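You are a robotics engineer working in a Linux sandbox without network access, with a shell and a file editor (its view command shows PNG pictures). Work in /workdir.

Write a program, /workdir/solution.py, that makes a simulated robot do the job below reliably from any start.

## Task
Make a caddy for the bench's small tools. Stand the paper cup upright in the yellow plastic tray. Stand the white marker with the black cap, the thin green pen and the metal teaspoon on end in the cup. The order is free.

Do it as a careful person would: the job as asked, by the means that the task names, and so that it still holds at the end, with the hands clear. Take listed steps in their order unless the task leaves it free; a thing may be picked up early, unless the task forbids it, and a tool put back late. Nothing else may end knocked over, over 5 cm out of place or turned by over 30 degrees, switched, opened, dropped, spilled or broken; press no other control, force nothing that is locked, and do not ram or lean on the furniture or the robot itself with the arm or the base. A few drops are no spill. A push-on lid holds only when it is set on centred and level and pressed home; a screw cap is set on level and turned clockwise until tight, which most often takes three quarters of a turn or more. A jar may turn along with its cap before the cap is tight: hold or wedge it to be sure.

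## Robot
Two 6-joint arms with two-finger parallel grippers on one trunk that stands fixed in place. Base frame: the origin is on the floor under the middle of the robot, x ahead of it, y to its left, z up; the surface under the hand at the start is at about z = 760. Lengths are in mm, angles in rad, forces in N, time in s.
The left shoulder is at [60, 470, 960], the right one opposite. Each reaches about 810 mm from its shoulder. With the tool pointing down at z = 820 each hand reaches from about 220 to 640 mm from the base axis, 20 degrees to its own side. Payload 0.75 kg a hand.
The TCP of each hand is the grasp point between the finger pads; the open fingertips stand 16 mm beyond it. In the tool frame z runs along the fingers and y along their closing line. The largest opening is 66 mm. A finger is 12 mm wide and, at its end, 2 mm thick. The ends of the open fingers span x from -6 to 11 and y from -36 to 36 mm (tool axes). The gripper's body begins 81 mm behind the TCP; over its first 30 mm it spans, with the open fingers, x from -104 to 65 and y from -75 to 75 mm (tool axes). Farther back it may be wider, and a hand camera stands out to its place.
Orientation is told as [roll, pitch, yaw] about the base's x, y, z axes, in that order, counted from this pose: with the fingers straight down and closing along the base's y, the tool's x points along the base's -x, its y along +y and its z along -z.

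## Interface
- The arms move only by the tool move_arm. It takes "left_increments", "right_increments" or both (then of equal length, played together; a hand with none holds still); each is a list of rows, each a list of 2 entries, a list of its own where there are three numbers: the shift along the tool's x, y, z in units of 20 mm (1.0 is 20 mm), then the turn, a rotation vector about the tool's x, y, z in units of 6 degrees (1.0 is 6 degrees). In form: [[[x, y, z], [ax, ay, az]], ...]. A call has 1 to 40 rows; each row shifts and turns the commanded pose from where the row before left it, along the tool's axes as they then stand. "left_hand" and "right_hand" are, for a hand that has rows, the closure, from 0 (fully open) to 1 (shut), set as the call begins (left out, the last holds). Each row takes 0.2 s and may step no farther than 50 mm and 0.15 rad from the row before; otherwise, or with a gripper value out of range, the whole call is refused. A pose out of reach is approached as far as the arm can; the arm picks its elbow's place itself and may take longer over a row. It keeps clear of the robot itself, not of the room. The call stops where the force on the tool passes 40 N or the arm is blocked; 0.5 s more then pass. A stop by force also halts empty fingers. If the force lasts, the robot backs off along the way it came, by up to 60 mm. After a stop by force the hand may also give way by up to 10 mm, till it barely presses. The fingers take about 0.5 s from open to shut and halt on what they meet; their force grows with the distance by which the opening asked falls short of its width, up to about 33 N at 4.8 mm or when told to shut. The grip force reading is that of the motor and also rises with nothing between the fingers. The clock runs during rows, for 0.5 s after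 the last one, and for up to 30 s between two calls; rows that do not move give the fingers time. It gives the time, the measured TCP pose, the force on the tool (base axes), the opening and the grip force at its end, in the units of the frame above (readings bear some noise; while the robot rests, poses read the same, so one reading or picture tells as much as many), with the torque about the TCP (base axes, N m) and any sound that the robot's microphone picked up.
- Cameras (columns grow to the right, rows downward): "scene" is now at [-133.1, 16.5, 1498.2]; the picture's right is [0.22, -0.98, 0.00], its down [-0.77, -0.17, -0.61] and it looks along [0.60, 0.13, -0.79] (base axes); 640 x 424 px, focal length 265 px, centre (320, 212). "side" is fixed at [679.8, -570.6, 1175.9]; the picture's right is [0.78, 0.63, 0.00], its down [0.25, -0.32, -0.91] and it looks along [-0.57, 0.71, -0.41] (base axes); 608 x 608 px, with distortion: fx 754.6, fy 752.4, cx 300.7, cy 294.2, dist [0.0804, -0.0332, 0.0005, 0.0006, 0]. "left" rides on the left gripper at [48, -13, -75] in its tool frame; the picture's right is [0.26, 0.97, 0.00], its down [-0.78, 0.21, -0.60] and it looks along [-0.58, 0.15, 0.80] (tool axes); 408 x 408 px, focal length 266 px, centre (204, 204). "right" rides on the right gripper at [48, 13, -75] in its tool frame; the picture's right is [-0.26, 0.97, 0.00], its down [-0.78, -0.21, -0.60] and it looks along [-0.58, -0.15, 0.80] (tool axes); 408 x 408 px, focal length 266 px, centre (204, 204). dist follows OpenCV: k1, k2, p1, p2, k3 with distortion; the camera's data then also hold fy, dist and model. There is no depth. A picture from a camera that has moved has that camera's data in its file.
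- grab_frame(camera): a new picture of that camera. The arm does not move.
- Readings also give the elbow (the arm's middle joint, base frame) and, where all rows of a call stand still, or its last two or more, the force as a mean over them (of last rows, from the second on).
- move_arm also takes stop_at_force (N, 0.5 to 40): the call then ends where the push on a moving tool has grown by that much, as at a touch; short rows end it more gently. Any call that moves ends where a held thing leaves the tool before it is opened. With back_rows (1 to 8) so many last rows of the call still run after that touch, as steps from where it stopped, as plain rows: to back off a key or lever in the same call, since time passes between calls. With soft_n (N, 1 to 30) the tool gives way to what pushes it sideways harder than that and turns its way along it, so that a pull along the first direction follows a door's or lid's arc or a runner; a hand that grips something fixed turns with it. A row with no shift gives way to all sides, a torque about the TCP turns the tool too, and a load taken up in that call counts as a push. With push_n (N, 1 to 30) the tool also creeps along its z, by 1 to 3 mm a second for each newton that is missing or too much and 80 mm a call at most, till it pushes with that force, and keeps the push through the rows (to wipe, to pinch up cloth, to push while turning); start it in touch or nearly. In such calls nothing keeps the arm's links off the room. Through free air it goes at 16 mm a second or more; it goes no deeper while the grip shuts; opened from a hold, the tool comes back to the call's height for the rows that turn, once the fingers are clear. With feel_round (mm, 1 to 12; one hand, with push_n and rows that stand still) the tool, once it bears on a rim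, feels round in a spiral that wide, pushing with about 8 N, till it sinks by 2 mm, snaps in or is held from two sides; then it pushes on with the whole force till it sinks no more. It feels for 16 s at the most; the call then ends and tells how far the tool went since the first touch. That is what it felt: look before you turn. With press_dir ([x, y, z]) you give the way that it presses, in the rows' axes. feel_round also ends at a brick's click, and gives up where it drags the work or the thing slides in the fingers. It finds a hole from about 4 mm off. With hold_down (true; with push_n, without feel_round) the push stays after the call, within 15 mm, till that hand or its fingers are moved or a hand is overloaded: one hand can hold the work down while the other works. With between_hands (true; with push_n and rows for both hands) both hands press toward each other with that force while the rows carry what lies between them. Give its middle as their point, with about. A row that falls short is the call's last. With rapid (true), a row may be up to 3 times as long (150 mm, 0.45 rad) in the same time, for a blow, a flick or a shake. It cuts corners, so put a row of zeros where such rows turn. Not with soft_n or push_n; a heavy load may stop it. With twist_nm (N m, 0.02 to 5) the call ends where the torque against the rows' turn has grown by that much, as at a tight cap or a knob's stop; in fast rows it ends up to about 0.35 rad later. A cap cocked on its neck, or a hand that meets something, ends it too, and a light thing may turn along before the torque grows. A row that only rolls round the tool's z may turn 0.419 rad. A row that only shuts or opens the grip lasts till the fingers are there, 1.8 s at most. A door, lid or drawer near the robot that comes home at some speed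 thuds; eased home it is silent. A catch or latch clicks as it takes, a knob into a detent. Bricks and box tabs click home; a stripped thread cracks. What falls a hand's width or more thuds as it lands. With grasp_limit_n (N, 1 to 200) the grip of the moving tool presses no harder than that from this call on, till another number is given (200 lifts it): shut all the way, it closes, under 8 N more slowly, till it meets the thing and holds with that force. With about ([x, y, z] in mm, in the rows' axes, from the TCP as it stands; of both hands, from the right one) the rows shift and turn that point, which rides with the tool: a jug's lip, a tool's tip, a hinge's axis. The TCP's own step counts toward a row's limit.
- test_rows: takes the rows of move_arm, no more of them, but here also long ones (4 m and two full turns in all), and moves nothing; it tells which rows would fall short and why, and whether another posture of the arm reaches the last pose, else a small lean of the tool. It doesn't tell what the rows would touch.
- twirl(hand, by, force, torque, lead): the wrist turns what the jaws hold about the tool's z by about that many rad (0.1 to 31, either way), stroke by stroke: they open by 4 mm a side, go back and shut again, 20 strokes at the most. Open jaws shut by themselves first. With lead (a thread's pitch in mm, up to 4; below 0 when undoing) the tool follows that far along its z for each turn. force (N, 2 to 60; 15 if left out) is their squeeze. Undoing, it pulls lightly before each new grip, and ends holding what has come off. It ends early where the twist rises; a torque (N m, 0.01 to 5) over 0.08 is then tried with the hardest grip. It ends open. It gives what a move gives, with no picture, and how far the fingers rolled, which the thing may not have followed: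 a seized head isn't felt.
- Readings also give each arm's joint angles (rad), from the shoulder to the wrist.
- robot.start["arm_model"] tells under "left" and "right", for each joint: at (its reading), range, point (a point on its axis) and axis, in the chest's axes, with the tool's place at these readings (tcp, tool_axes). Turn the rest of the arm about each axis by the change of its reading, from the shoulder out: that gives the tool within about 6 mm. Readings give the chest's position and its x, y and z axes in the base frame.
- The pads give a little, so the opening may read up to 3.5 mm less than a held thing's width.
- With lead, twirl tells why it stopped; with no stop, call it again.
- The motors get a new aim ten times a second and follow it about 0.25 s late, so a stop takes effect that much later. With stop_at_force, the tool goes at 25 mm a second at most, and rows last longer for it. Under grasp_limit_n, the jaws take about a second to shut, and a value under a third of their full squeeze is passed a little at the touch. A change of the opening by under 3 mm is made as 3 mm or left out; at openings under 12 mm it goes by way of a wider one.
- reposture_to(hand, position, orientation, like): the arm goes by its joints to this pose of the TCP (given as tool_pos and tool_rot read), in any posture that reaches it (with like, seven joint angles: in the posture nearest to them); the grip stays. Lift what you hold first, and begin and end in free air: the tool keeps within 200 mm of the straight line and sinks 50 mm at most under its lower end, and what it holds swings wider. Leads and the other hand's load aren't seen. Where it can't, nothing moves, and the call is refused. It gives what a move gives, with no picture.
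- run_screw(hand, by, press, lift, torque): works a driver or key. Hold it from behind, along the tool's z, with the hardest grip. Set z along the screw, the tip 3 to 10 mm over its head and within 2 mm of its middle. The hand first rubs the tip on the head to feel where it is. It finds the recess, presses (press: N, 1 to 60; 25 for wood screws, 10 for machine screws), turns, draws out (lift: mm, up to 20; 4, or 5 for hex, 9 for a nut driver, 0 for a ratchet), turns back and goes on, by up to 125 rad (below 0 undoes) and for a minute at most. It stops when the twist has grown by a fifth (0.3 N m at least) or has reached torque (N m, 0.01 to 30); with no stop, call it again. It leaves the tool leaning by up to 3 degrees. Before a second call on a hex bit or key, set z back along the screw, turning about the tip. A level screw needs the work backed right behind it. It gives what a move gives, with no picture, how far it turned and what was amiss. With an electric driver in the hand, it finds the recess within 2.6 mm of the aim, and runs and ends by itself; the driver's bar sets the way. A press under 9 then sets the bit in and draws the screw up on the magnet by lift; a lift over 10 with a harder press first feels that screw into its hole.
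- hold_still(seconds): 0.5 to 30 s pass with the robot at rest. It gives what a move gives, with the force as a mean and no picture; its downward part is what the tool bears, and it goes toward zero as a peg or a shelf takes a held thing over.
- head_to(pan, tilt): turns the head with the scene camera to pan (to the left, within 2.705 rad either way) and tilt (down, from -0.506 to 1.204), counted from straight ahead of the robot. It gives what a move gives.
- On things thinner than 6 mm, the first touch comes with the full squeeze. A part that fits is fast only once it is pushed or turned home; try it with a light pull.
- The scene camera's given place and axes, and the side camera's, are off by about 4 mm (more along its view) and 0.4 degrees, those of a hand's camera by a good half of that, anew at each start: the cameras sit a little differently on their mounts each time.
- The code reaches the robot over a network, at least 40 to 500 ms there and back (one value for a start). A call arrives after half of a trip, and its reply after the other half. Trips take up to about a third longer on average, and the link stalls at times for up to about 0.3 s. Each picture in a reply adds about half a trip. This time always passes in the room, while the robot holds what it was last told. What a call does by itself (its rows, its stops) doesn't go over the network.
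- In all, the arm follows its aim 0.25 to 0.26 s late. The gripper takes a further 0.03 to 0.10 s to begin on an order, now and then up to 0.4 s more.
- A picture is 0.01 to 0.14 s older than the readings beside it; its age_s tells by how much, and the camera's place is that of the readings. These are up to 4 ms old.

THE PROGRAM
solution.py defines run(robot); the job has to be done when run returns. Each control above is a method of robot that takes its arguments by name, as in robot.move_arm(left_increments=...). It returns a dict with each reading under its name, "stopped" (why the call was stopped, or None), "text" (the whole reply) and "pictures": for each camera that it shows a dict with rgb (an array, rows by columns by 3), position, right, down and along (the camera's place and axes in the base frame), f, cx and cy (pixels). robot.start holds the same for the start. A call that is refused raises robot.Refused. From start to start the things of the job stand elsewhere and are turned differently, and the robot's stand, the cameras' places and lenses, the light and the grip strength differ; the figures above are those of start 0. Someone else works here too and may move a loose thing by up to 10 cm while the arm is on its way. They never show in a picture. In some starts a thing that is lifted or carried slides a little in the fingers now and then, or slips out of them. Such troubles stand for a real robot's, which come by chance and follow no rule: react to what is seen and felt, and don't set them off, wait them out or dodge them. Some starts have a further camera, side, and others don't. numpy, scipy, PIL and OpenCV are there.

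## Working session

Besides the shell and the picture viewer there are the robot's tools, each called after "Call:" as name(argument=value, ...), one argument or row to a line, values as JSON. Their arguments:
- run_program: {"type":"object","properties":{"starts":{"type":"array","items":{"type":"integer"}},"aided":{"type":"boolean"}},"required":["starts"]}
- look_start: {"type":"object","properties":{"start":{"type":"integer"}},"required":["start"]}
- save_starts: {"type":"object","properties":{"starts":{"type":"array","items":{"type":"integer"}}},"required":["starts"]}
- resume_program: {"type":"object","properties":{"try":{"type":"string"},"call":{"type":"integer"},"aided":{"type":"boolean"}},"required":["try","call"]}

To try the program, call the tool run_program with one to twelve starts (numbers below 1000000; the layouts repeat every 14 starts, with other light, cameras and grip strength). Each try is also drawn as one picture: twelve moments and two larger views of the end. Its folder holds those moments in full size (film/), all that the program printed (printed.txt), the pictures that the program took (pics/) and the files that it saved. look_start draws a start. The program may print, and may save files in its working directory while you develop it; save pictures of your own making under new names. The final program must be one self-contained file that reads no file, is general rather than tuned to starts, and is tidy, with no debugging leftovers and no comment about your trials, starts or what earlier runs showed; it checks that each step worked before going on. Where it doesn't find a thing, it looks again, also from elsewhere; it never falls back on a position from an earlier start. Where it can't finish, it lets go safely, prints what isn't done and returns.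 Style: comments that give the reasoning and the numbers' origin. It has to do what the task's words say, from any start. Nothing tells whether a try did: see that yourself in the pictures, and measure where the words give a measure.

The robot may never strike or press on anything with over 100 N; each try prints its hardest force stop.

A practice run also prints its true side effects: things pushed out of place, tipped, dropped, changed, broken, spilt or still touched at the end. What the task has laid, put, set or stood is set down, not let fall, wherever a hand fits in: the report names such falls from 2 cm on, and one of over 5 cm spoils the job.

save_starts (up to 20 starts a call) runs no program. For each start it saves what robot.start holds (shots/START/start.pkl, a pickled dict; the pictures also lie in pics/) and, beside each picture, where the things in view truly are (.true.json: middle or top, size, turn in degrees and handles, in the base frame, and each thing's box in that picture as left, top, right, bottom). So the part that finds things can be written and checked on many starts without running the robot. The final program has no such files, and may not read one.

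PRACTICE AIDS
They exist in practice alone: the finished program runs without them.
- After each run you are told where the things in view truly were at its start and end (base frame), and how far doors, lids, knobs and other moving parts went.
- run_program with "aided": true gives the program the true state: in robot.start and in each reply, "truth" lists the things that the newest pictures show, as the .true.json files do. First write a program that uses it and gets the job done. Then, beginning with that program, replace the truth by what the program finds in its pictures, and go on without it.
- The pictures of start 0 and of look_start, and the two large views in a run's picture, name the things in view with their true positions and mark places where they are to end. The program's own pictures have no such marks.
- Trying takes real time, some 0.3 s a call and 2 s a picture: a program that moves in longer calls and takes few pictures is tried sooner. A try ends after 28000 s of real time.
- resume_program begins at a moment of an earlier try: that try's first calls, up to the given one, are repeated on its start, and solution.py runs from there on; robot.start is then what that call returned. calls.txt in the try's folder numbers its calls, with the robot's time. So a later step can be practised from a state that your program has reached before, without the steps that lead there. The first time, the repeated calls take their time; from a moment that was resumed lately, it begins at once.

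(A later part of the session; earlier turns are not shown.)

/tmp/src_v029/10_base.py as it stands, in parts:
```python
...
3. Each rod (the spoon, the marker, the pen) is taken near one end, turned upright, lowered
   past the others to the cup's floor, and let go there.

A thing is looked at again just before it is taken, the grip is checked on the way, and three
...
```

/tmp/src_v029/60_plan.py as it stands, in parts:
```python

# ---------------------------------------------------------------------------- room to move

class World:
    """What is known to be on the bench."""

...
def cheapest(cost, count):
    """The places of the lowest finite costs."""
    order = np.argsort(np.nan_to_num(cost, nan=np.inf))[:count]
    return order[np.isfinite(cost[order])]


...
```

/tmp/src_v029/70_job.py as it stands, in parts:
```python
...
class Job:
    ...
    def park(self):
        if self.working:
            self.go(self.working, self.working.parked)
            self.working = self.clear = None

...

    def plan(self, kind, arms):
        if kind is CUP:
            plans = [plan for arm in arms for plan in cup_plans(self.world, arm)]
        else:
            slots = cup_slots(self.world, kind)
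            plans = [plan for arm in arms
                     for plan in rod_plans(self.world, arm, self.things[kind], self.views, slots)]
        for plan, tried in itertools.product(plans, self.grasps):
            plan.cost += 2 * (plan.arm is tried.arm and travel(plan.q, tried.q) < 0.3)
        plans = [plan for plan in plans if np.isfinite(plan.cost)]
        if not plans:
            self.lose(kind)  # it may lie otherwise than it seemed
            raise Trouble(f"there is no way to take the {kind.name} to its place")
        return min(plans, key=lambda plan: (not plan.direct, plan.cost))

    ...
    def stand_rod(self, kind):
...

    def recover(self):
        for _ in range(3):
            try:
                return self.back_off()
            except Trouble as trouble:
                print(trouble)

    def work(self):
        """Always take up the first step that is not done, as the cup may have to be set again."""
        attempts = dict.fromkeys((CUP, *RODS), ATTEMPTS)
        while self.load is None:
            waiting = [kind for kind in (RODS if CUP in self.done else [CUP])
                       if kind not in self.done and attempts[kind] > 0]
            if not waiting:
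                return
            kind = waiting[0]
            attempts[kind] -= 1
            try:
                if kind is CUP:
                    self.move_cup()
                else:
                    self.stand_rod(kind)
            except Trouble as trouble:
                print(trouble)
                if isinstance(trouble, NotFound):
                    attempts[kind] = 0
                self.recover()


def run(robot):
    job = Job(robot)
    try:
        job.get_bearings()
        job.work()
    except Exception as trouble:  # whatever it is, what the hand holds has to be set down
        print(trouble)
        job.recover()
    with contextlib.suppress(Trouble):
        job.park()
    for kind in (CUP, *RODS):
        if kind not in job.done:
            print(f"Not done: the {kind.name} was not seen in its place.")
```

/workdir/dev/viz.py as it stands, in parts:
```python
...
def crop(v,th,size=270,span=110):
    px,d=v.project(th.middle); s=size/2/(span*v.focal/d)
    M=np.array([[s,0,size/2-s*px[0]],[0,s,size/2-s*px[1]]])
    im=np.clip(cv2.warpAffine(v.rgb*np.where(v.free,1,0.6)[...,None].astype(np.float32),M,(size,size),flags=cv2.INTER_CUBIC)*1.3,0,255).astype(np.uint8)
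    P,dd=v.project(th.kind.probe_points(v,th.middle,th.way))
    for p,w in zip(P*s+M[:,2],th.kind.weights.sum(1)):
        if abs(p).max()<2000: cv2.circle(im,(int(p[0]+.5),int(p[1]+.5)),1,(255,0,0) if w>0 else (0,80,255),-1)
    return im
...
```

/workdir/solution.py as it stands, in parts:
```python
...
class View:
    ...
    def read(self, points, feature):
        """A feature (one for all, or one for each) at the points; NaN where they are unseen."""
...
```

```bash
cd /workdir; cat runs/*/printed.txt | grep -v -E "^cpu|^relay" | sed -E 's/[0-9]+/N/g' | cut -c1-110 | sort | uniq -c | sort -rn | head -40; ls runs | wc -l
```

```text
     17 stopped in row N (left hand): the held thing left the tool
     15 there is no way to take the teaspoon to its place
     12 the teaspoon has been moved
     11 the teaspoon is not in the hand
      9 Not done: the teaspoon was not seen in its place.
      8 -----
      6 the paper cup is not where it was expected
      6   File "solution.py", line N, in run
      6   File "solution.py", line N, in g
      6     try: out = f(self, *a, **k)
      6                ~^^^^^^^^^^^^^^^
      5 the paper cup has been moved
      5 t: N.N
      5 right_tool_rot: [-N.N, N.N, N.N]
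      5 right_tool_pos: [N.N, -N.N, N.N]
      5 right_opening: N.N
      5 right_joint angles: [N.N, N.N, N.N, N.N, N.N, N.N, N.N]
      5 right_finger_force: N.N
      5 right_elbow: [N.N, -N.N, N.N]
      5 left_tool_pos: [N.N, N.N, N.N]
      5 left_opening: N.N
      5 left_finger_force: N.N
      5 left_elbow: [N.N, N.N, N.N]
      5 head pan, tilt: [N.N, N.N]
      5 chest position: [-N.N, -N.N, N.N]
      5 chest axes: [[N.N, N.N, N.N], [N.N, N.N, N.N], [N.N, N.N, N.N]]
      5 Not done: the pen was not seen in its place.
      5 Not done: the paper cup was not seen in its place.
      5 
      4 xN N.N [N.N, N.N, N.N] [N.N, N.N, -N.N] [N.N, -N.N, N.N]
      4 the yellow tray is not where it was expected
      4 the teaspoon is not where it was expected
      4 right_moment: [N.N, -N.N, -N.N]
      4 right_contact_force: [-N.N, -N.N, -N.N]
      4 left_tool_rot: [N.N, N.N, -N.N]
      4 left_joint angles: [N.N, N.N, N.N, N.N, N.N, N.N, N.N]
      4 fake: held badly
      4 fake slip of the teaspoon
      4 fake slip of the pen
      4 fake slip of the paper cup
98
```

```bash
cd /workdir; python - <<'EOF'
p='src/10_base.py'; s=open(p).read()
s=s.replace('''   past the others to the cup's floor, and let go there.
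''','''   past the others to the cup's floor, and let go there. One that lies too awkwardly for that
   is first moved to a better place on the bench.
''')
open(p,'w').write(s)
p='src/70_job.py'; s=open(p).read()
s=s.replace('''                    self.stand_rod(kind)
            except Trouble as trouble:
''','''                    self.stand_rod(kind)
            except Exception as trouble:  # whatever it is, what the hand holds has to be set down
''')
s=s.replace('''        job.work()
    except Exception as trouble:  # whatever it is, what the hand holds has to be set down
        print(trouble)
        job.recover()
    with contextlib.suppress(Trouble):
        job.park()
''','''        job.work()
        job.park()
    except Trouble as trouble:
        print(trouble)
''')
s=s.replace('''    def recover(self):
        for _ in range(3):''','''    def recover(self):
        """Back off, which may itself be stopped on its way and then starts from there."""
        for _ in range(3):''')
s=s.replace('''    def plan(self, kind, arms):
''','''    def plan(self, kind, arms):
        """The best way for one of these arms to take a thing; a repeated grasp costs extra."""
''')
open(p,'w').write(s)
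EOF
sh dev/mk.sh final; sed -n '/^def rod_laying/,/^def rod_grasps/p' solution.py; sed -n '/# -- all of it/,$p' solution.py; grep -n -i -E "trial|start [0-9]|seed|debug|truth|TODO|earlier|runs? " solution.py
```

```text
1907 solution.py
def rod_laying(world, arm, q, load, views, taker):
    """The posture that lays a held rod on bare bench, with room round it, in the taker's reach.

    q is the posture in which the rod was taken; if there is no such place, it goes back there.
    """
    pos, rot = arm.forward(q)
    rod, steps = load.moved(pos, rot), np.arange(-320, 321, 20)
    x, y, z, twist = grid(steps, steps, [BENCH], np.radians(np.arange(-150, 151, 30)))
    spots = rod.middle * [1, 1, 0] + np.c_[x, y, z]
    axes = turn(2, bearing(rod.way) + twist)
    rots = axes @ axes_of(rod.way, unit(np.cross(UP, rod.way))).T @ rot
    places = spots + UP * rod.kind.height - apply(rots, load.middle)
    line = arm.solve(places + np.array([0, HOVER])[:, None, None] * UP, rots)
    patch = np.stack(grid(np.linspace(-85, 85, 30), [-20, -7, 7, 20], [0]), 1)
    patches = spots[:, None] + patch @ inverse(axes)
    # Any rod may be taken by its tail, and best 400 mm from the shoulder: half the arm's reach.
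    reach = norm((patches[:, 0] - taker.shoulder)[:, :2])
    cost = (strain(arm, line).max(0) + travel(line[1], q) + ((reach - 400) / 30) ** 2
            + 0.3 * tightness(world.gap(patches, skip=(rod.kind,)), 10, 50)
            + 200 * clutter(views, patches, DOUBT))
    cost[beyond(spots, world.haunts) > 1] = np.inf  # the floor past the bench looks bare, too
    best = cheapest(cost, 200)
    cost = cost[best] + tightness(world.hand_gap(arm, line[0, best], 50, (rod.kind,)), 5, 20)
    return line[0, best[cost.argmin()]] if np.isfinite(cost).any() else q


def clutter(views, points, unseen):
    """How much shows at these points: things that are no part of the job have edges or colour."""
    return sum(pooled(views, lambda _: points, feature, unseen).mean(-1)
               for feature in (EDGE, COLOUR)) / 2


def rod_grasps(world, arm, rod, views, ends, insets):
    # -- all of it

    def recover(self):
        """Back off, which may itself be stopped on its way and then starts from there."""
        for _ in range(3):
            try:
                return self.back_off()
            except Trouble as trouble:
                print(trouble)

    def work(self):
        """Always take up the first step that is not done, as the cup may have to be set again."""
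        attempts = dict.fromkeys((CUP, *RODS), ATTEMPTS)
        while self.load is None:
            waiting = [kind for kind in (RODS if CUP in self.done else [CUP])
                       if kind not in self.done and attempts[kind] > 0]
            if not waiting:
                return
            kind = waiting[0]
            attempts[kind] -= 1
            try:
                if kind is CUP:
                    self.move_cup()
                else:
                    self.stand_rod(kind)
            except Exception as trouble:  # whatever it is, what the hand holds has to be set down
                print(trouble)
                if isinstance(trouble, NotFound):
                    attempts[kind] = 0
                self.recover()


def run(robot):
    job = Job(robot)
    try:
        job.get_bearings()
        job.work()
        job.park()
    except Trouble as trouble:
        print(trouble)
    for kind in (CUP, *RODS):
        if kind not in job.done:
            print(f"Not done: the {kind.name} was not seen in its place.")
499:        Each ramp runs between what the thing and what its look-alikes show in the pictures.
526:    """A square grid of points on a level plane; rows run along x, columns along y."""
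753:    """The best parameters near a start, by ever closer trials; score takes them in rows."""
756:        trials = best + np.roll(JITTER, k, 1)[:, :len(best)] * np.array(spread) * 0.72 ** k
757:        values = score(trials)
758:        best = trials[values.argmax()]
801:    for seed in scan(kind, views, middle, half, count):
802:        best, score = climb(lambda x: kind.score(views, *pose(x)), seed, [3, 3, 0.05])
825:    seeds = np.c_[flat.at(slide) + rays * (rise / rays[:, 2])[:, None],
832:    best, value = climb(score, seeds[score(seeds).argmax()], [2, 2, 3, 0.03, 0.03, 0.05], 12)
837:    """How much each pixel differs from an earlier view of that camera: 0 to 1.
864:    """A held rod's pose (tool axes), from where the head's view differs from earlier ones.
885:    seeds = np.stack(grid(np.radians(np.arange(-75, 76, 1.5)), [-4, -2, 0, 2, 4]), 1)
886:    (swing, _), value = climb(score, seeds[score(seeds).argmax()], [0.02, 1.5])
925:    seeds = np.stack(grid(feet, feet, tops, tops), -1)
926:    seeds = seeds[(norm(seeds[:, :2]) < 25) & (norm(seeds[:, 2:]) < 43)]
927:    best, _ = max((climb(score, seed, [4, 4, 1.5, 1.5]) for seed in
928:                   seeds[np.argsort(-score(seeds))[:40:4]]), key=lambda fit: fit[1])
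```

```bash
cd /workdir; python - <<'EOF'
p='src/50_things.py'; s=open(p).read()
s=s.replace("by ever closer trials; score","by ever closer guesses; score").replace("trials","guesses")
open(p,'w').write(s)
p='src/60_plan.py'; s=open(p).read()
s=s.replace('''# ---------------------------------------------------------------------------- room to move
''','''# ---------------------------------------------------------------------------- room to move
# Postures are chosen by listing many and taking the cheapest. A cost of 1 stands for a mm of
# room that is lacking or about a radian of travel, so that room counts far more than time.
''')
open(p,'w').write(s)
EOF
sh dev/mk.sh final; rm -rf /tmp/src_v030; cp -r src /tmp/src_v030; md5sum solution.py
```

```text
1909 solution.py
fdd26e3a588fbaf43f94b3a79c3fba92  solution.py
```

Call:
run_program(
  starts=[1400,1401,1402,1403,1404,1405,1406],
)

```text
start 1400: the program ran to its end; ended at 368 s after 171 calls; force stops 0; side effects: none; picture: runs/030_start1400/film.png
truly, at the start (base frame, mm): paper cup middle [390.0, -163.0, 816.0], turned 26.0 degrees; tester tray top [380.0, 50.0, 764.0], turned -90.0 degrees; marker pen middle [370.0, 143.0, 769.0], turned -4.0 degrees; paper cup top [390.0, -163.0, 765.0], turned 26.0 degrees; pen middle [305.0, 258.0, 765.0], turned 42.0 degrees; teaspoon middle [251.0, -58.0, 767.0], turned -89.0 degrees; tray for opened packs middle [380.0, 50.0, 777.0], turned -90.0 degrees; tasting dish middle [520.0, 100.0, 775.0], turned -90.0 degrees; sponge middle [520.0, -120.0, 776.0]; tasting dish middle [520.0, 0.0, 775.0], turned -90.0 degrees; stock card middle [520.0, 290.0, 760.0], turned -87.0 degrees; microfibre cloth middle [529.0, -349.0, 773.0],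 its own corners [[539.0, -280.0, 763.0], [608.0, -376.0, 774.0], [535.0, -463.0, 778.0], [415.0, -302.0, 763.0]], 56% lying open; ink pad middle [650.0, 220.0, 768.0], turned -90.0 degrees; rubber stamp middle [650.0, 355.0, 799.0], turned -90.0 degrees
truly, at the end (base frame, mm): paper cup middle [378.0, 49.0, 820.0], turned 87.0 degrees; tester tray top [380.0, 50.0, 764.0], turned -90.0 degrees; marker pen middle [374.0, 25.0, 837.0], turned 71.0 degrees; paper cup top [378.0, 49.0, 769.0], turned 87.0 degrees; pen middle [360.0, 36.0, 836.0], turned 76.0 degrees; teaspoon middle [377.0, 67.0, 834.0], turned -60.0 degrees; mint dip lid middle [537.0, 842.0, 858.0], turned -58.0 degrees; mint dip jar middle [537.0, 842.0, 814.0], turned -58.0 degrees
truly, parts that move: check scale tare button slides from 0 (shut) to 2 (open) mm: -0 at the start, -0 to -0 on the way, -0 at the end; relish carton front flap turns from 0 (shut) to 150 (open) degrees: -0 at the start, -0 to -0 on the way, -0 at the end; right stock cupboard door turns from 0 (shut) to 108 (open) degrees: 0 at the start, 0 to 0 on the way, 0 at the end; left stock cupboard door turns from 0 (shut) to 108 (open) degrees: 0 at the start, 0 to 0 on the way, 0 at the end

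start 1401: the program ran to its end; ended at 442 s after 179 calls; force stops 0; side effects: none; picture: runs/030_start1401/film.png
truly, at the start (base frame, mm): paper cup middle [410.0, 0.0, 816.0], turned 43.0 degrees; tester tray top [398.0, 226.0, 764.0], turned 176.0 degrees; marker pen middle [483.0, 399.0, 769.0], turned -87.0 degrees; paper cup top [410.0, 0.0, 765.0], turned 43.0 degrees; pen middle [352.0, 403.0, 765.0], turned 132.0 degrees; teaspoon middle [291.0, -23.0, 767.0], turned 105.0 degrees; sponge middle [570.0, 30.0, 776.0]; tray for opened packs middle [398.0, 226.0, 777.0], turned 176.0 degrees; tasting dish middle [570.0, 150.0, 775.0], turned -90.0 degrees; microfibre cloth middle [579.0, -199.0, 773.0], its own corners [[589.0, -130.0, 763.0], [658.0, -226.0, 774.0], [585.0, -313.0, 778.0], [465.0, -152.0, 763.0]], 56% lying open; stock card middle [570.0, 440.0, 760.0], turned -87.0 degrees; tasting dish middle [570.0, 250.0, 775.0], turned -90.0 degrees; rubber stamp middle [700.0, 505.0, 799.0], turned -90.0 degrees; ink pad middle [700.0, 370.0, 768.0], turned -90.0 degrees
truly, at the end (base frame, mm): paper cup middle [392.0, 226.0, 820.0], turned 165.0 degrees; marker pen middle [409.0, 228.0, 836.0], turned -116.0 degrees; pen middle [409.0, 249.0, 839.0], turned -124.0 degrees; teaspoon middle [375.0, 214.0, 831.0], turned 50.0 degrees
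truly, parts that move: relish carton front flap turns from 0 (shut) to 150 (open) degrees: -0 at the start, -0 to -0 on the way, -0 at the end; relish carton back flap turns from 0 (shut) to 150 (open) degrees: -0 at the start, -0 to -0 on the way, -0 at the end; clear key slides from 0 (shut) to 3 (open) mm: -0 at the start, -0 to -0 on the way, -0 at the end; print key slides from 0 (shut) to 3 (open) mm: -0 at the start, -0 to -0 on the way, -0 at the end; right stock cupboard door turns from 0 (shut) to 108 (open) degrees: 0 at the start, 0 to 0 on the way, 0 at the end; check scale tare button slides from 0 (shut) to 2 (open) mm: -0 at the start, -0 to -0 on the way, -0 at the end; left stock cupboard door turns from 0 (shut) to 108 (open) degrees: 0 at the start, 0 to 0 on the way, 0 at the end

start 1402: the program ran to its end; ended at 362 s after 179 calls; force stops 0; side effects: none; picture: runs/030_start1402/film.png
truly, at the start (base frame, mm): paper cup middle [542.0, -178.0, 816.0], turned -156.0 degrees; tester tray top [515.0, -10.0, 764.0], turned -15.0 degrees; marker pen middle [497.0, 215.0, 769.0], turned -122.0 degrees; paper cup top [542.0, -178.0, 765.0], turned -156.0 degrees; pen middle [360.0, 140.0, 765.0], turned -84.0 degrees; teaspoon middle [396.0, -220.0, 767.0], turned 145.0 degrees; tray for opened packs middle [515.0, -10.0, 777.0], turned -15.0 degrees; tasting dish middle [670.0, 50.0, 775.0], turned -90.0 degrees; stock card middle [670.0, 240.0, 760.0], turned -87.0 degrees; tasting dish middle [670.0, -50.0, 775.0], turned -90.0 degrees
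truly, at the end (base frame, mm): paper cup middle [507.0, -5.0, 820.0], turned -167.0 degrees; tester tray top [515.0, -10.0, 764.0], turned -15.0 degrees; marker pen middle [519.0, 2.0, 834.0], turned 56.0 degrees; paper cup top [507.0, -5.0, 769.0], turned -167.0 degrees; pen middle [488.0, -23.0, 837.0], turned -118.0 degrees; teaspoon middle [511.0, 17.0, 835.0], turned -87.0 degrees
truly, parts that move: clear key slides from 0 (shut) to 3 (open) mm: -0 at the start, -0 to -0 on the way, -0 at the end; print key slides from 0 (shut) to 3 (open) mm: -0 at the start, -0 to -0 on the way, -0 at the end; relish carton front flap turns from 0 (shut) to 150 (open) degrees: -0 at the start, -0 to -0 on the way, -0 at the end; spray bottle trigger turns from 0 (shut) to 20 (open) degrees: -0 at the start, -0 to -0 on the way, -0 at the end; relish carton back flap turns from 0 (shut) to 150 (open) degrees: -0 at the start, -0 to -0 on the way, -0 at the end; right stock cupboard door turns from 0 (shut) to 108 (open) degrees: 0 at the start, 0 to 0 on the way, 0 at the end; check scale tare button slides from 0 (shut) to 2 (open) mm: -0 at the start, -0 to -0 on the way, -0 at the end; left stock cupboard door turns from 0 (shut) to 108 (open) degrees: 0 at the start, 0 to 0 on the way, 0 at the end

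start 1403: the program ran to its end; ended at 423 s after 189 calls; force stops 0; side effects: none; picture: runs/030_start1403/film.png
truly, at the start (base frame, mm): paper cup middle [433.0, -62.0, 816.0], turned -100.0 degrees; tester tray top [391.0, 161.0, 764.0], turned -111.0 degrees; marker pen middle [468.0, 424.0, 769.0], turned -145.0 degrees; paper cup top [433.0, -62.0, 765.0], turned -100.0 degrees; pen middle [349.0, 411.0, 765.0], turned -120.0 degrees; teaspoon middle [353.0, -11.0, 767.0], turned 89.0 degrees; tray for opened packs middle [391.0, 161.0, 777.0], turned -111.0 degrees; stock card middle [570.0, 440.0, 760.0], turned -87.0 degrees; tasting dish middle [570.0, 250.0, 775.0], turned -90.0 degrees; sponge middle [570.0, 30.0, 776.0]; tasting dish middle [570.0, 150.0, 775.0], turned -90.0 degrees; ink pad middle [700.0, 370.0, 768.0], turned -90.0 degrees; microfibre cloth middle [579.0, -199.0, 773.0], its own corners [[589.0, -130.0, 763.0], [658.0, -226.0, 774.0], [585.0, -313.0, 778.0], [465.0, -152.0, 763.0]], 56% lying open; rubber stamp middle [700.0, 505.0, 799.0], turned -90.0 degrees
truly, at the end (base frame, mm): paper cup middle [389.0, 154.0, 820.0], turned -27.0 degrees; tester tray top [391.0, 161.0, 764.0], turned -111.0 degrees; marker pen middle [372.0, 147.0, 834.0], turned 151.0 degrees; paper cup top [389.0, 154.0, 769.0], turned -27.0 degrees; pen middle [404.0, 142.0, 833.0], turned 81.0 degrees; teaspoon middle [383.0, 168.0, 833.0], turned -63.0 degrees
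truly, parts that move: relish carton front flap turns from 0 (shut) to 150 (open) degrees: -0 at the start, -0 to -0 on the way, -0 at the end; spray bottle trigger turns from 0 (shut) to 20 (open) degrees: -0 at the start, -0 to -0 on the way, -0 at the end; right stock cupboard door turns from 0 (shut) to 108 (open) degrees: 0 at the start, 0 to 0 on the way, 0 at the end; clear key slides from 0 (shut) to 3 (open) mm: -0 at the start, -0 to -0 on the way, -0 at the end; power switch slides from 0 (shut) to 10 (open) mm: 10 at the start, 10 to 10 on the way, 10 at the end; print key slides from 0 (shut) to 3 (open) mm: -0 at the start, -0 to -0 on the way, -0 at the end; left stock cupboard door turns from 0 (shut) to 108 (open) degrees: 0 at the start, 0 to 0 on the way, 0 at the end
the pen has been moved

start 1404: the program ran to its end; ended at 484 s after 183 calls; force stops 0; side effects: none; picture: runs/030_start1404/film.png
truly, at the start (base frame, mm): paper cup middle [399.0, -114.0, 816.0], turned 162.0 degrees; tester tray top [360.0, 42.0, 764.0], turned -89.0 degrees; marker pen middle [414.0, 191.0, 769.0], turned -72.0 degrees; paper cup top [399.0, -114.0, 765.0], turned 162.0 degrees; pen middle [326.0, 297.0, 765.0], turned -175.0 degrees; teaspoon middle [320.0, -212.0, 767.0], turned 9.0 degrees; tasting dish middle [520.0, 100.0, 775.0], turned -90.0 degrees; tray for opened packs middle [360.0, 42.0, 777.0], turned -89.0 degrees; stock card middle [520.0, 290.0, 760.0], turned -87.0 degrees; sponge middle [520.0, -120.0, 776.0]; tasting dish middle [520.0, 0.0, 775.0], turned -90.0 degrees; ink pad middle [650.0, 220.0, 768.0], turned -90.0 degrees; microfibre cloth middle [529.0, -349.0, 773.0], its own corners [[539.0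, -280.0, 763.0], [608.0, -376.0, 774.0], [535.0, -463.0, 778.0], [415.0, -302.0, 763.0]], 56% lying open; rubber stamp middle [650.0, 355.0, 799.0], turned -90.0 degrees; relish carton front flap middle [772.0, -85.0, 909.0], turned to -0.0 degrees (shut 0.0, open 150.0); check scale tare button middle [779.0, 145.0, 779.0], slid to -0.0 (shut 0.0, open 2.0)
truly, at the end (base frame, mm): paper cup middle [358.0, 41.0, 820.0], turned 176.0 degrees; marker pen middle [374.0, 51.0, 834.0], turned -95.0 degrees; pen middle [355.0, 28.0, 831.0], turned 117.0 degrees; teaspoon middle [353.0, 60.0, 834.0], turned -49.0 degrees; mint dip lid middle [537.0, 842.0, 858.0], turned -58.0 degrees; mint dip jar middle [537.0, 842.0, 814.0], turned -58.0 degrees
truly, parts that move: relish carton front flap turns from 0 (shut) to 150 (open) degrees: -0 at the start, -0 to -0 on the way, -0 at the end; check scale tare button slides from 0 (shut) to 2 (open) mm: -0 at the start, -0 to -0 on the way, -0 at the end; power switch slides from 0 (shut) to 10 (open) mm: 10 at the start, 10 to 10 on the way, 10 at the end; clear key slides from 0 (shut) to 3 (open) mm: -0 at the start, -0 to -0 on the way, -0 at the end; print key slides from 0 (shut) to 3 (open) mm: -0 at the start, -0 to -0 on the way, -0 at the end; label printer hood turns from 0 (shut) to 100 (open) degrees: -0 at the start, -0 to -0 on the way, -0 at the end

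start 1405: the program ran to its end; ended at 406 s after 196 calls; force stops 0; side effects: none; picture: runs/030_start1405/film.png
truly, at the start (base frame, mm): paper cup middle [426.0, 26.0, 816.0], turned 7.0 degrees; tester tray top [401.0, 179.0, 764.0], turned 78.0 degrees; marker pen middle [451.0, 326.0, 769.0], turned -2.0 degrees; paper cup top [426.0, 26.0, 765.0], turned 7.0 degrees; pen middle [319.0, 455.0, 765.0], turned 139.0 degrees; teaspoon middle [295.0, -56.0, 767.0], turned 101.0 degrees; tray for opened packs middle [401.0, 179.0, 777.0], turned 78.0 degrees; sponge middle [570.0, 30.0, 776.0]; stock card middle [570.0, 440.0, 760.0], turned -87.0 degrees; tasting dish middle [570.0, 150.0, 775.0], turned -90.0 degrees; microfibre cloth middle [579.0, -199.0, 773.0], its own corners [[589.0, -130.0, 763.0], [658.0, -226.0, 774.0], [585.0, -313.0, 778.0], [465.0, -152.0, 763.0]], 56% lying open; tasting dish middle [570.0, 250.0, 775.0], turned -90.0 degrees; rubber stamp middle [700.0, 505.0, 799.0], turned -90.0 degrees; ink pad middle [700.0, 370.0, 768.0], turned -90.0 degrees
truly, at the end (base frame, mm): paper cup middle [402.0, 182.0, 820.0], turned 112.0 degrees; tester tray top [401.0, 179.0, 764.0], turned 78.0 degrees; marker pen middle [396.0, 160.0, 836.0], turned 31.0 degrees; paper cup top [402.0, 182.0, 769.0], turned 112.0 degrees; pen middle [418.0, 166.0, 835.0], turned 88.0 degrees; teaspoon middle [401.0, 202.0, 834.0], turned -103.0 degrees
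truly, parts that move: relish carton front flap turns from 0 (shut) to 150 (open) degrees: -0 at the start, -0 to -0 on the way, -0 at the end; relish carton left flap turns from 0 (shut) to 150 (open) degrees: -0 at the start, -0 to -0 on the way, -0 at the end; relish carton back flap turns from 0 (shut) to 150 (open) degrees: -0 at the start, -0 to -0 on the way, -0 at the end; spray bottle trigger turns from 0 (shut) to 20 (open) degrees: -0 at the start, -0 to -0 on the way, -0 at the end; right stock cupboard door turns from 0 (shut) to 108 (open) degrees: 0 at the start, 0 to 0 on the way, 0 at the end; left stock cupboard door turns from 0 (shut) to 108 (open) degrees: 0 at the start, 0 to 0 on the way, 0 at the end

start 1406: the program ran to its end; ended at 426 s after 178 calls; force stops 0; side effects: none; picture: runs/030_start1406/film.png
truly, at the start (base frame, mm): paper cup middle [437.0, 69.0, 816.0], turned -82.0 degrees; tester tray top [430.0, 200.0, 764.0], turned -90.0 degrees; marker pen middle [418.0, 433.0, 769.0], turned -114.0 degrees; pen middle [385.0, 288.0, 765.0], turned -174.0 degrees; teaspoon middle [313.0, -93.0, 767.0], turned -3.0 degrees; sponge middle [570.0, 30.0, 776.0]; tray for opened packs middle [430.0, 200.0, 777.0], turned -90.0 degrees; tasting dish middle [570.0, 250.0, 775.0], turned -90.0 degrees; stock card middle [570.0, 440.0, 760.0], turned -87.0 degrees; microfibre cloth middle [579.0, -199.0, 773.0], its own corners [[589.0, -130.0, 763.0], [658.0, -226.0, 774.0], [585.0, -313.0, 778.0], [465.0, -152.0, 763.0]], 56% lying open; tasting dish middle [570.0, 150.0, 775.0], turned -90.0 degrees; ink pad middle [700.0, 370.0, 768.0], turned -90.0 degrees; rubber stamp middle [700.0, 505.0, 799.0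], turned -90.0 degrees
truly, at the end (base frame, mm): paper cup middle [427.0, 199.0, 820.0], turned 10.0 degrees; tester tray top [430.0, 200.0, 764.0], turned -90.0 degrees; marker pen middle [421.0, 194.0, 833.0], turned -125.0 degrees; paper cup top [427.0, 199.0, 769.0], turned 10.0 degrees; pen middle [441.0, 210.0, 832.0], turned 83.0 degrees; teaspoon middle [422.0, 178.0, 835.0], turned 95.0 degrees
truly, parts that move: relish carton front flap turns from 0 (shut) to 150 (open) degrees: -0 at the start, -0 to -0 on the way, -0 at the end; check scale tare button slides from 0 (shut) to 2 (open) mm: -0 at the start, -0 to -0 on the way, -0 at the end; relish carton left flap turns from 0 (shut) to 150 (open) degrees: -0 at the start, -0 to -0 on the way, -0 at the end; relish carton right flap turns from 0 (shut) to 150 (open) degrees: -0 at the start, -0 to -0 on the way, -0 at the end; spray bottle trigger turns from 0 (shut) to 20 (open) degrees: -0 at the start, -0 to -0 on the way, -0 at the end; right stock cupboard door turns from 0 (shut) to 108 (open) degrees: 0 at the start, 0 to 0 on the way, 0 at the end; left stock cupboard door turns from 0 (shut) to 108 (open) degrees: 0 at the start, 0 to 0 on the way, 0 at the end
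```

Call:
run_program(
  starts=[1407,1408,1409,1410,1411,1412,1413],
)

```text
start 1407: the program ran to its end; ended at 387 s after 174 calls; force stops 0; side effects: none; picture: runs/031_start1407/film.png
truly, at the start (base frame, mm): paper cup middle [351.0, 117.0, 816.0], turned 97.0 degrees; tester tray top [380.0, 250.0, 764.0], turned -90.0 degrees; marker pen middle [319.0, 468.0, 769.0], turned -4.0 degrees; paper cup top [351.0, 117.0, 765.0], turned 97.0 degrees; pen middle [353.0, 521.0, 765.0], turned 6.0 degrees; teaspoon middle [245.0, 82.0, 767.0], turned -115.0 degrees; sponge middle [520.0, 80.0, 776.0]; microfibre cloth middle [529.0, -149.0, 773.0], its own corners [[539.0, -80.0, 763.0], [608.0, -176.0, 774.0], [535.0, -263.0, 778.0], [415.0, -102.0, 763.0]], 56% lying open; tray for opened packs middle [380.0, 250.0, 777.0], turned -90.0 degrees; tasting dish middle [520.0, 200.0, 775.0], turned -90.0 degrees; tasting dish middle [520.0, 300.0, 775.0], turned -90.0 degrees; stock card middle [520.0, 490.0, 760.0], turned -87.0 degrees; relish carton front flap middle [772.0, 115.0, 909.0], turned to -0.0 degrees (shut 0.0, open 150.0)
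truly, at the end (base frame, mm): paper cup middle [380.0, 248.0, 820.0], turned -155.0 degrees; tester tray top [380.0, 250.0, 764.0], turned -90.0 degrees; marker pen middle [394.0, 231.0, 843.0], turned 4.0 degrees; paper cup top [380.0, 248.0, 769.0], turned -155.0 degrees; pen middle [360.0, 244.0, 834.0], turned -133.0 degrees; teaspoon middle [387.0, 257.0, 831.0], turned -108.0 degrees
truly, parts that move: relish carton front flap turns from 0 (shut) to 150 (open) degrees: -0 at the start, -0 to -0 on the way, -0 at the end; clear key slides from 0 (shut) to 3 (open) mm: -0 at the start, -0 to -0 on the way, -0 at the end; print key slides from 0 (shut) to 3 (open) mm: -0 at the start, -0 to -0 on the way, -0 at the end; spray bottle trigger turns from 0 (shut) to 20 (open) degrees: -0 at the start, -0 to -0 on the way, -0 at the end
the paper cup has been moved

start 1408: the program ran to its end; ended at 542 s after 256 calls; force stops 0; side effects: none; picture: runs/031_start1408/film.png
truly, at the start (base frame, mm): paper cup middle [445.0, 16.0, 816.0], turned -92.0 degrees; tester tray top [415.0, 204.0, 764.0], turned 116.0 degrees; marker pen middle [455.0, 382.0, 769.0], turned -158.0 degrees; paper cup top [445.0, 16.0, 765.0], turned -92.0 degrees; pen middle [414.0, 316.0, 765.0], turned -177.0 degrees; teaspoon middle [310.0, 46.0, 767.0], turned 8.0 degrees; tray for opened packs middle [415.0, 204.0, 777.0], turned 116.0 degrees; sponge middle [570.0, 30.0, 776.0]; tasting dish middle [570.0, 150.0, 775.0], turned -90.0 degrees; microfibre cloth middle [579.0, -199.0, 773.0], its own corners [[589.0, -130.0, 763.0], [658.0, -226.0, 774.0], [585.0, -313.0, 778.0], [465.0, -152.0, 763.0]], 56% lying open; tasting dish middle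 [570.0, 250.0, 775.0], turned -90.0 degrees; stock card middle [570.0, 440.0, 760.0], turned -87.0 degrees
truly, at the end (base frame, mm): paper cup middle [410.0, 196.0, 820.0], turned 36.0 degrees; tester tray top [415.0, 204.0, 764.0], turned 116.0 degrees; marker pen middle [397.0, 195.0, 833.0], turned 47.0 degrees; paper cup top [410.0, 196.0, 769.0], turned 36.0 degrees; pen middle [433.0, 176.0, 839.0], turned -40.0 degrees; teaspoon middle [408.0, 179.0, 833.0], turned 90.0 degrees
truly, parts that move: relish carton front flap turns from 0 (shut) to 150 (open) degrees: -0 at the start, -0 to -0 on the way, -0 at the end; clear key slides from 0 (shut) to 3 (open) mm: -0 at the start, -0 to -0 on the way, -0 at the end; print key slides from 0 (shut) to 3 (open) mm: -0 at the start, -0 to -0 on the way, -0 at the end; spray bottle trigger turns from 0 (shut) to 20 (open) degrees: -0 at the start, -0 to -0 on the way, -0 at the end; check scale tare button slides from 0 (shut) to 2 (open) mm: -0 at the start, -0 to -0 on the way, -0 at the end; relish carton left flap turns from 0 (shut) to 150 (open) degrees: -0 at the start, -0 to -0 on the way, -0 at the end; label printer hood turns from 0 (shut) to 100 (open) degrees: -0 at the start, -0 to -0 on the way, -0 at the end; relish carton back flap turns from 0 (shut) to 150 (open) degrees: -0 at the start, -0 to -0 on the way, -0 at the end
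the paper cup is not where it was expected
the paper cup is not where it was expected

start 1409: the program ran to its end; ended at 476 s after 191 calls; force stops 0; side effects: none; picture: runs/031_start1409/film.png
truly, at the start (base frame, mm): paper cup middle [425.0, -35.0, 816.0], turned 15.0 degrees; tester tray top [394.0, 223.0, 764.0], turned -110.0 degrees; marker pen middle [396.0, 412.0, 769.0], turned 3.0 degrees; paper cup top [425.0, -35.0, 765.0], turned 15.0 degrees; pen middle [334.0, 479.0, 765.0], turned 18.0 degrees; teaspoon middle [290.0, -1.0, 767.0], turned 116.0 degrees; sponge middle [570.0, 30.0, 776.0]; tray for opened packs middle [394.0, 223.0, 777.0], turned -110.0 degrees; tasting dish middle [570.0, 150.0, 775.0], turned -90.0 degrees; microfibre cloth middle [579.0, -199.0, 773.0], its own corners [[589.0, -130.0, 763.0], [658.0, -226.0, 774.0], [585.0, -313.0, 778.0], [465.0, -152.0, 763.0]], 56% lying open; stock card middle [570.0, 440.0, 760.0], turned -87.0 degrees; tasting dish middle [570.0, 250.0, 775.0], turned -90.0 degrees; ink pad middle [700.0, 370.0, 768.0], turned -90.0 degrees; rubber stamp middle [700.0, 505.0, 799.0], turned -90.0 degrees
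truly, at the end (base frame, mm): paper cup middle [386.0, 227.0, 820.0], turned 130.0 degrees; marker pen middle [401.0, 214.0, 836.0], turned -69.0 degrees; pen middle [391.0, 257.0, 839.0], turned 52.0 degrees; teaspoon middle [378.0, 202.0, 834.0], turned 86.0 degrees
truly, parts that move: clear key slides from 0 (shut) to 3 (open) mm: -0 at the start, -0 to -0 on the way, -0 at the end; print key slides from 0 (shut) to 3 (open) mm: -0 at the start, -0 to -0 on the way, -0 at the end; spray bottle trigger turns from 0 (shut) to 20 (open) degrees: -0 at the start, -0 to -0 on the way, -0 at the end; relish carton front flap turns from 0 (shut) to 150 (open) degrees: -0 at the start, -0 to -0 on the way, -0 at the end; right stock cupboard door turns from 0 (shut) to 108 (open) degrees: 0 at the start, 0 to 0 on the way, 0 at the end; check scale tare button slides from 0 (shut) to 2 (open) mm: -0 at the start, -0 to -0 on the way, -0 at the end; left stock cupboard door turns from 0 (shut) to 108 (open) degrees: 0 at the start, 0 to 0 on the way, 0 at the end

start 1410: the program ran to its end; ended at 401 s after 198 calls; force stops 0; side effects: none; picture: runs/031_start1410/film.png
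truly, at the start (base frame, mm): paper cup middle [665.0, 493.0, 816.0], turned -125.0 degrees; tester tray top [587.0, 587.0, 764.0], turned -45.0 degrees; marker pen middle [529.0, 760.0, 769.0], turned -135.0 degrees; paper cup top [665.0, 493.0, 765.0], turned -125.0 degrees; pen middle [460.0, 627.0, 765.0], turned 85.0 degrees; teaspoon middle [675.0, 295.0, 767.0], turned -42.0 degrees; tray for opened packs middle [587.0, 587.0, 777.0], turned -45.0 degrees; tasting dish middle [650.0, 722.0, 775.0], turned -45.0 degrees
truly, at the end (base frame, mm): paper cup middle [588.0, 589.0, 820.0], turned -86.0 degrees; tester tray top [587.0, 587.0, 764.0], turned -45.0 degrees; marker pen middle [604.0, 577.0, 835.0], turned 158.0 degrees; paper cup top [588.0, 589.0, 769.0], turned -86.0 degrees; pen middle [562.0, 604.0, 839.0], turned 131.0 degrees; teaspoon middle [606.0, 607.0, 836.0], turned -124.0 degrees
truly, parts that move: relish carton front flap turns from 0 (shut) to 150 (open) degrees: -0 at the start, -0 to -0 on the way, -0 at the end; check scale tare button slides from 0 (shut) to 2 (open) mm: -0 at the start, -0 to -0 on the way, -0 at the end; right stock cupboard door turns from 0 (shut) to 108 (open) degrees: 0 at the start, 0 to 0 on the way, 0 at the end; left stock cupboard door turns from 0 (shut) to 108 (open) degrees: 0 at the start, 0 to 0 on the way, 0 at the end; power switch slides from 0 (shut) to 10 (open) mm: 10 at the start, 10 to 10 on the way, 10 at the end; label printer hood turns from 0 (shut) to 100 (open) degrees: -0 at the start, -0 to -0 on the way, -0 at the end; relish carton back flap turns from 0 (shut) to 150 (open) degrees: -0 at the start, -0 to -0 on the way, -0 at the end
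the marker has been moved
stopped in row 5 (left hand): the held thing left the tool

start 1411: the program ran to its end; ended at 379 s after 166 calls; force stops 0; side effects: none; picture: runs/031_start1411/film.png
truly, at the start (base frame, mm): paper cup middle [386.0, 60.0, 816.0], turned -98.0 degrees; tester tray top [375.0, 213.0, 764.0], turned -179.0 degrees; marker pen middle [422.0, 395.0, 769.0], turned -96.0 degrees; paper cup top [386.0, 60.0, 765.0], turned -98.0 degrees; pen middle [361.0, 504.0, 765.0], turned 95.0 degrees; teaspoon middle [287.0, -32.0, 767.0], turned -83.0 degrees; sponge middle [520.0, 80.0, 776.0]; tray for opened packs middle [375.0, 213.0, 777.0], turned -179.0 degrees; tasting dish middle [520.0, 200.0, 775.0], turned -90.0 degrees; microfibre cloth middle [529.0, -149.0, 773.0], its own corners [[539.0, -80.0, 763.0], [608.0, -176.0, 774.0], [535.0, -263.0, 778.0], [415.0, -102.0, 763.0]], 56% lying open; tasting dish middle [520.0, 300.0, 775.0], turned -90.0 degrees; stock card middle [520.0, 490.0, 760.0], turned -87.0 degrees; relish carton front flap middle [772.0, 115.0, 909.0], turned to -0.0 degrees (shut 0.0, open 150.0)
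truly, at the end (base frame, mm): paper cup middle [375.0, 211.0, 820.0], turned -7.0 degrees; tester tray top [375.0, 213.0, 764.0], turned -179.0 degrees; marker pen middle [362.0, 202.0, 836.0], turned -119.0 degrees; paper cup top [375.0, 211.0, 769.0], turned -7.0 degrees; pen middle [393.0, 218.0, 833.0], turned -100.0 degrees; teaspoon middle [381.0, 229.0, 834.0], turned -95.0 degrees
truly, parts that move: relish carton front flap turns from 0 (shut) to 150 (open) degrees: -0 at the start, -0 to -0 on the way, -0 at the end; clear key slides from 0 (shut) to 3 (open) mm: -0 at the start, -0 to -0 on the way, -0 at the end; print key slides from 0 (shut) to 3 (open) mm: -0 at the start, -0 to -0 on the way, -0 at the end; relish carton back flap turns from 0 (shut) to 150 (open) degrees: -0 at the start, -0 to -0 on the way, -0 at the end; spray bottle trigger turns from 0 (shut) to 20 (open) degrees: -0 at the start, -0 to -0 on the way, -0 at the end; check scale tare button slides from 0 (shut) to 2 (open) mm: -0 at the start, -0 to -0 on the way, -0 at the end

start 1412: the program ran to its end; ended at 518 s after 202 calls; force stops 0; side effects: none; picture: runs/031_start1412/film.png
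truly, at the start (base frame, mm): paper cup middle [272.0, -92.0, 816.0], turned -89.0 degrees; tester tray top [329.0, 45.0, 764.0], turned -93.0 degrees; marker pen middle [428.0, 252.0, 769.0], turned -79.0 degrees; paper cup top [272.0, -92.0, 765.0], turned -89.0 degrees; pen middle [343.0, 191.0, 765.0], turned -97.0 degrees; teaspoon middle [325.0, -199.0, 767.0], turned 152.0 degrees; tray for opened packs middle [329.0, 45.0, 777.0], turned -93.0 degrees; tasting dish middle [520.0, 100.0, 775.0], turned -90.0 degrees; sponge middle [520.0, -120.0, 776.0]; stock card middle [520.0, 290.0, 760.0], turned -87.0 degrees; tasting dish middle [520.0, 0.0, 775.0], turned -90.0 degrees; ink pad middle [650.0, 220.0, 768.0], turned -90.0 degrees; microfibre cloth middle [529.0, -349.0, 773.0], its own corners [[539.0, -280.0, 763.0], [608.0, -376.0, 774.0], [535.0, -463.0, 778.0], [415.0, -302.0, 763.0]], 56% lying open; rubber stamp middle [650.0, 355.0, 799.0], turned -90.0 degrees
truly, at the end (base frame, mm): paper cup middle [328.0, 44.0, 820.0], turned -89.0 degrees; tester tray top [329.0, 45.0, 764.0], turned -93.0 degrees; marker pen middle [321.0, 23.0, 836.0], turned -144.0 degrees; paper cup top [328.0, 44.0, 769.0], turned -89.0 degrees; pen middle [354.0, 56.0, 839.0], turned -159.0 degrees; teaspoon middle [313.0, 56.0, 834.0], turned -34.0 degrees; mint dip lid middle [537.0, 842.0, 858.0], turned -58.0 degrees; mint dip jar middle [537.0, 842.0, 814.0], turned -58.0 degrees
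truly, parts that move: relish carton front flap turns from 0 (shut) to 150 (open) degrees: -0 at the start, -0 to -0 on the way, -0 at the end; spray bottle trigger turns from 0 (shut) to 20 (open) degrees: -0 at the start, -0 to -0 on the way, -0 at the end; right stock cupboard door turns from 0 (shut) to 108 (open) degrees: 0 at the start, 0 to 0 on the way, 0 at the end; label printer hood turns from 0 (shut) to 100 (open) degrees: -0 at the start, -0 to -0 on the way, -0 at the end; check scale tare button slides from 0 (shut) to 2 (open) mm: -0 at the start, -0 to -0 on the way, -0 at the end; power switch slides from 0 (shut) to 10 (open) mm: 10 at the start, 10 to 10 on the way, 10 at the end
the marker has been moved
the marker is not where it was expected

start 1413: the program ran to its end; ended at 388 s after 179 calls; force stops 0; side effects: none; picture: runs/031_start1413/film.png
truly, at the start (base frame, mm): paper cup middle [441.0, -196.0, 816.0], turned 34.0 degrees; tester tray top [430.0, 0.0, 764.0], turned -90.0 degrees; marker pen middle [498.0, 182.0, 769.0], turned 90.0 degrees; paper cup top [441.0, -196.0, 765.0], turned 34.0 degrees; pen middle [312.0, 232.0, 765.0], turned 27.0 degrees; teaspoon middle [304.0, -67.0, 767.0], turned 81.0 degrees; tray for opened packs middle [430.0, 0.0, 777.0], turned -90.0 degrees; tasting dish middle [570.0, 50.0, 775.0], turned -90.0 degrees; sponge middle [570.0, -170.0, 776.0]; tasting dish middle [570.0, -50.0, 775.0], turned -90.0 degrees; stock card middle [570.0, 240.0, 760.0], turned -87.0 degrees; ink pad middle [700.0, 170.0, 768.0], turned -90.0 degrees; microfibre cloth middle [579.0, -399.0, 773.0], its own corners [[589.0, -330.0, 763.0], [658.0, -426.0, 774.0], [585.0, -513.0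, 778.0], [465.0, -352.0, 763.0]], 56% lying open
truly, at the end (base frame, mm): paper cup middle [430.0, -2.0, 820.0], turned -67.0 degrees; tester tray top [430.0, 0.0, 764.0], turned -90.0 degrees; marker pen middle [425.0, -22.0, 836.0], turned -64.0 degrees; paper cup top [430.0, -2.0, 769.0], turned -67.0 degrees; pen middle [454.0, 5.0, 838.0], turned 35.0 degrees; teaspoon middle [431.0, 19.0, 835.0], turned -67.0 degrees
truly, parts that move: relish carton front flap turns from 0 (shut) to 150 (open) degrees: -0 at the start, -0 to -0 on the way, -0 at the end; clear key slides from 0 (shut) to 3 (open) mm: -0 at the start, -0 to -0 on the way, -0 at the end; print key slides from 0 (shut) to 3 (open) mm: -0 at the start, -0 to -0 on the way, -0 at the end; relish carton back flap turns from 0 (shut) to 150 (open) degrees: -0 at the start, -0 to -0 on the way, -0 at the end; right stock cupboard door turns from 0 (shut) to 108 (open) degrees: 0 at the start, 0 to 0 on the way, 0 at the end; check scale tare button slides from 0 (shut) to 2 (open) mm: -0 at the start, -0 to -0 on the way, -0 at the end; power switch slides from 0 (shut) to 10 (open) mm: 10 at the start, 10 to 10 on the way, 10 at the end; left stock cupboard door turns from 0 (shut) to 108 (open) degrees: 0 at the start, 0 to 0 on the way, 0 at the end
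```

View /workdir/runs/030_start1403/film.png

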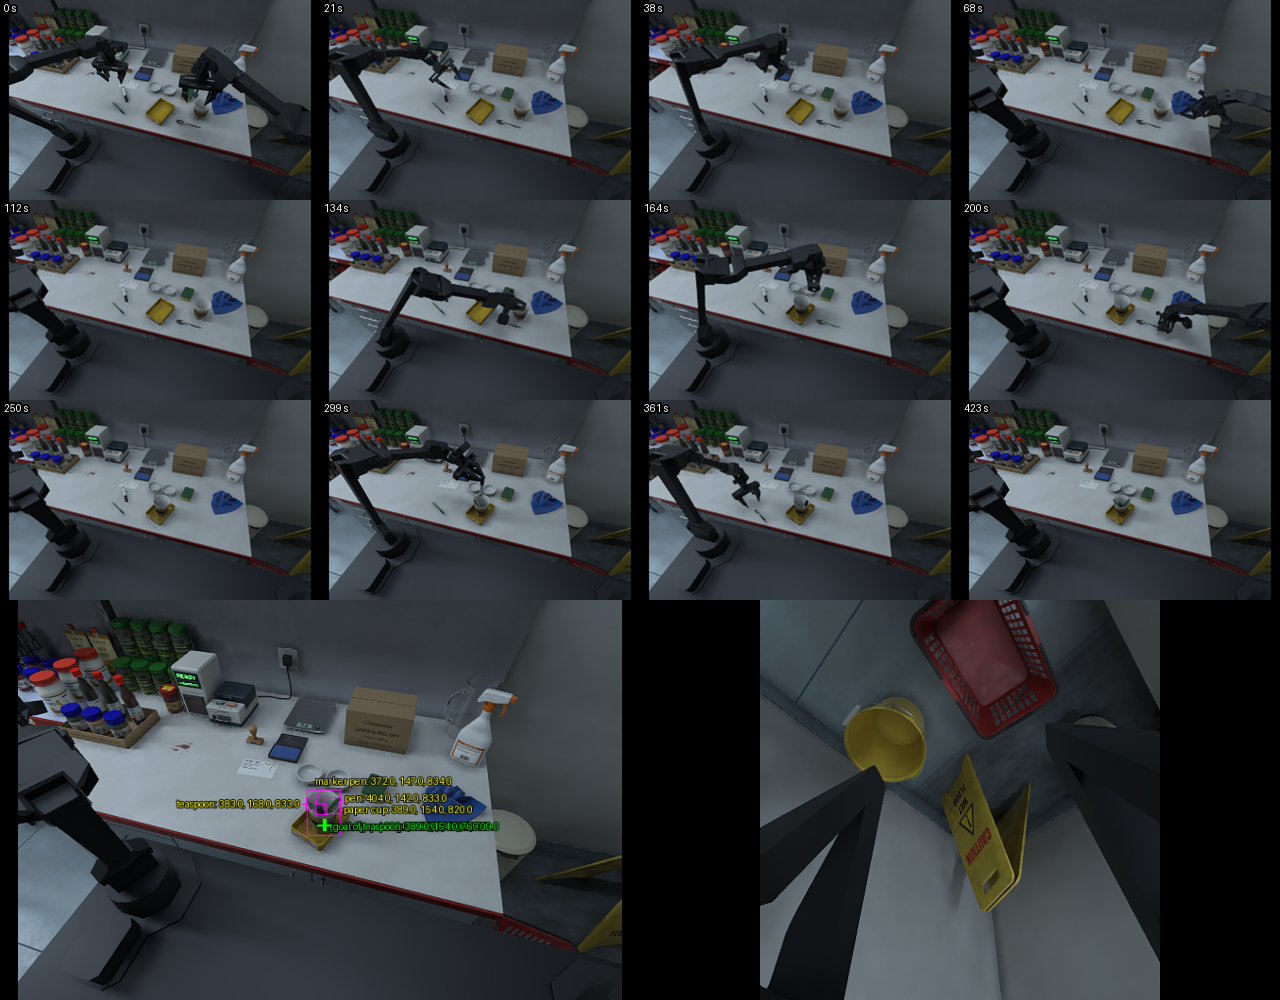

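```bash
cd /workdir; ls runs/031_start1408/pics | tail -8; cat > dev/endsheet.py <<'EOF'
import sys,glob,numpy as np
from PIL import Image,ImageDraw
R=sorted(r for g in sys.argv[1:] for r in glob.glob('/workdir/runs/'+g)); ims=[]
for r in R:
    P=[p for p in sorted(glob.glob(r+'/pics/*.png'))+sorted(glob.glob(r+'/pics/*.jpg')) if 'scene' not in p and 'side' not in p]
    im=Image.open(P[-2]).convert('RGB').crop((54,0,354,300)); im=Image.fromarray(np.clip(np.asarray(im)*1.2,0,255).astype('uint8')); ImageDraw.Draw(im).text((3,3),r.split('start')[-1],fill='red'); ims.append(im)
S=Image.new('RGB',(1500,300*((len(ims)+4)//5)))
for i,im in enumerate(ims): S.paste(im,(300*(i%5),300*(i//5)))
S.save('/workdir/v/a.png')
EOF
python dev/endsheet.py '030_*' '031_*'
```

```text
277_scene.json
277_scene.png
285_left.json
285_left.png
287_left.json
287_left.png
290_left.json
290_left.png
```

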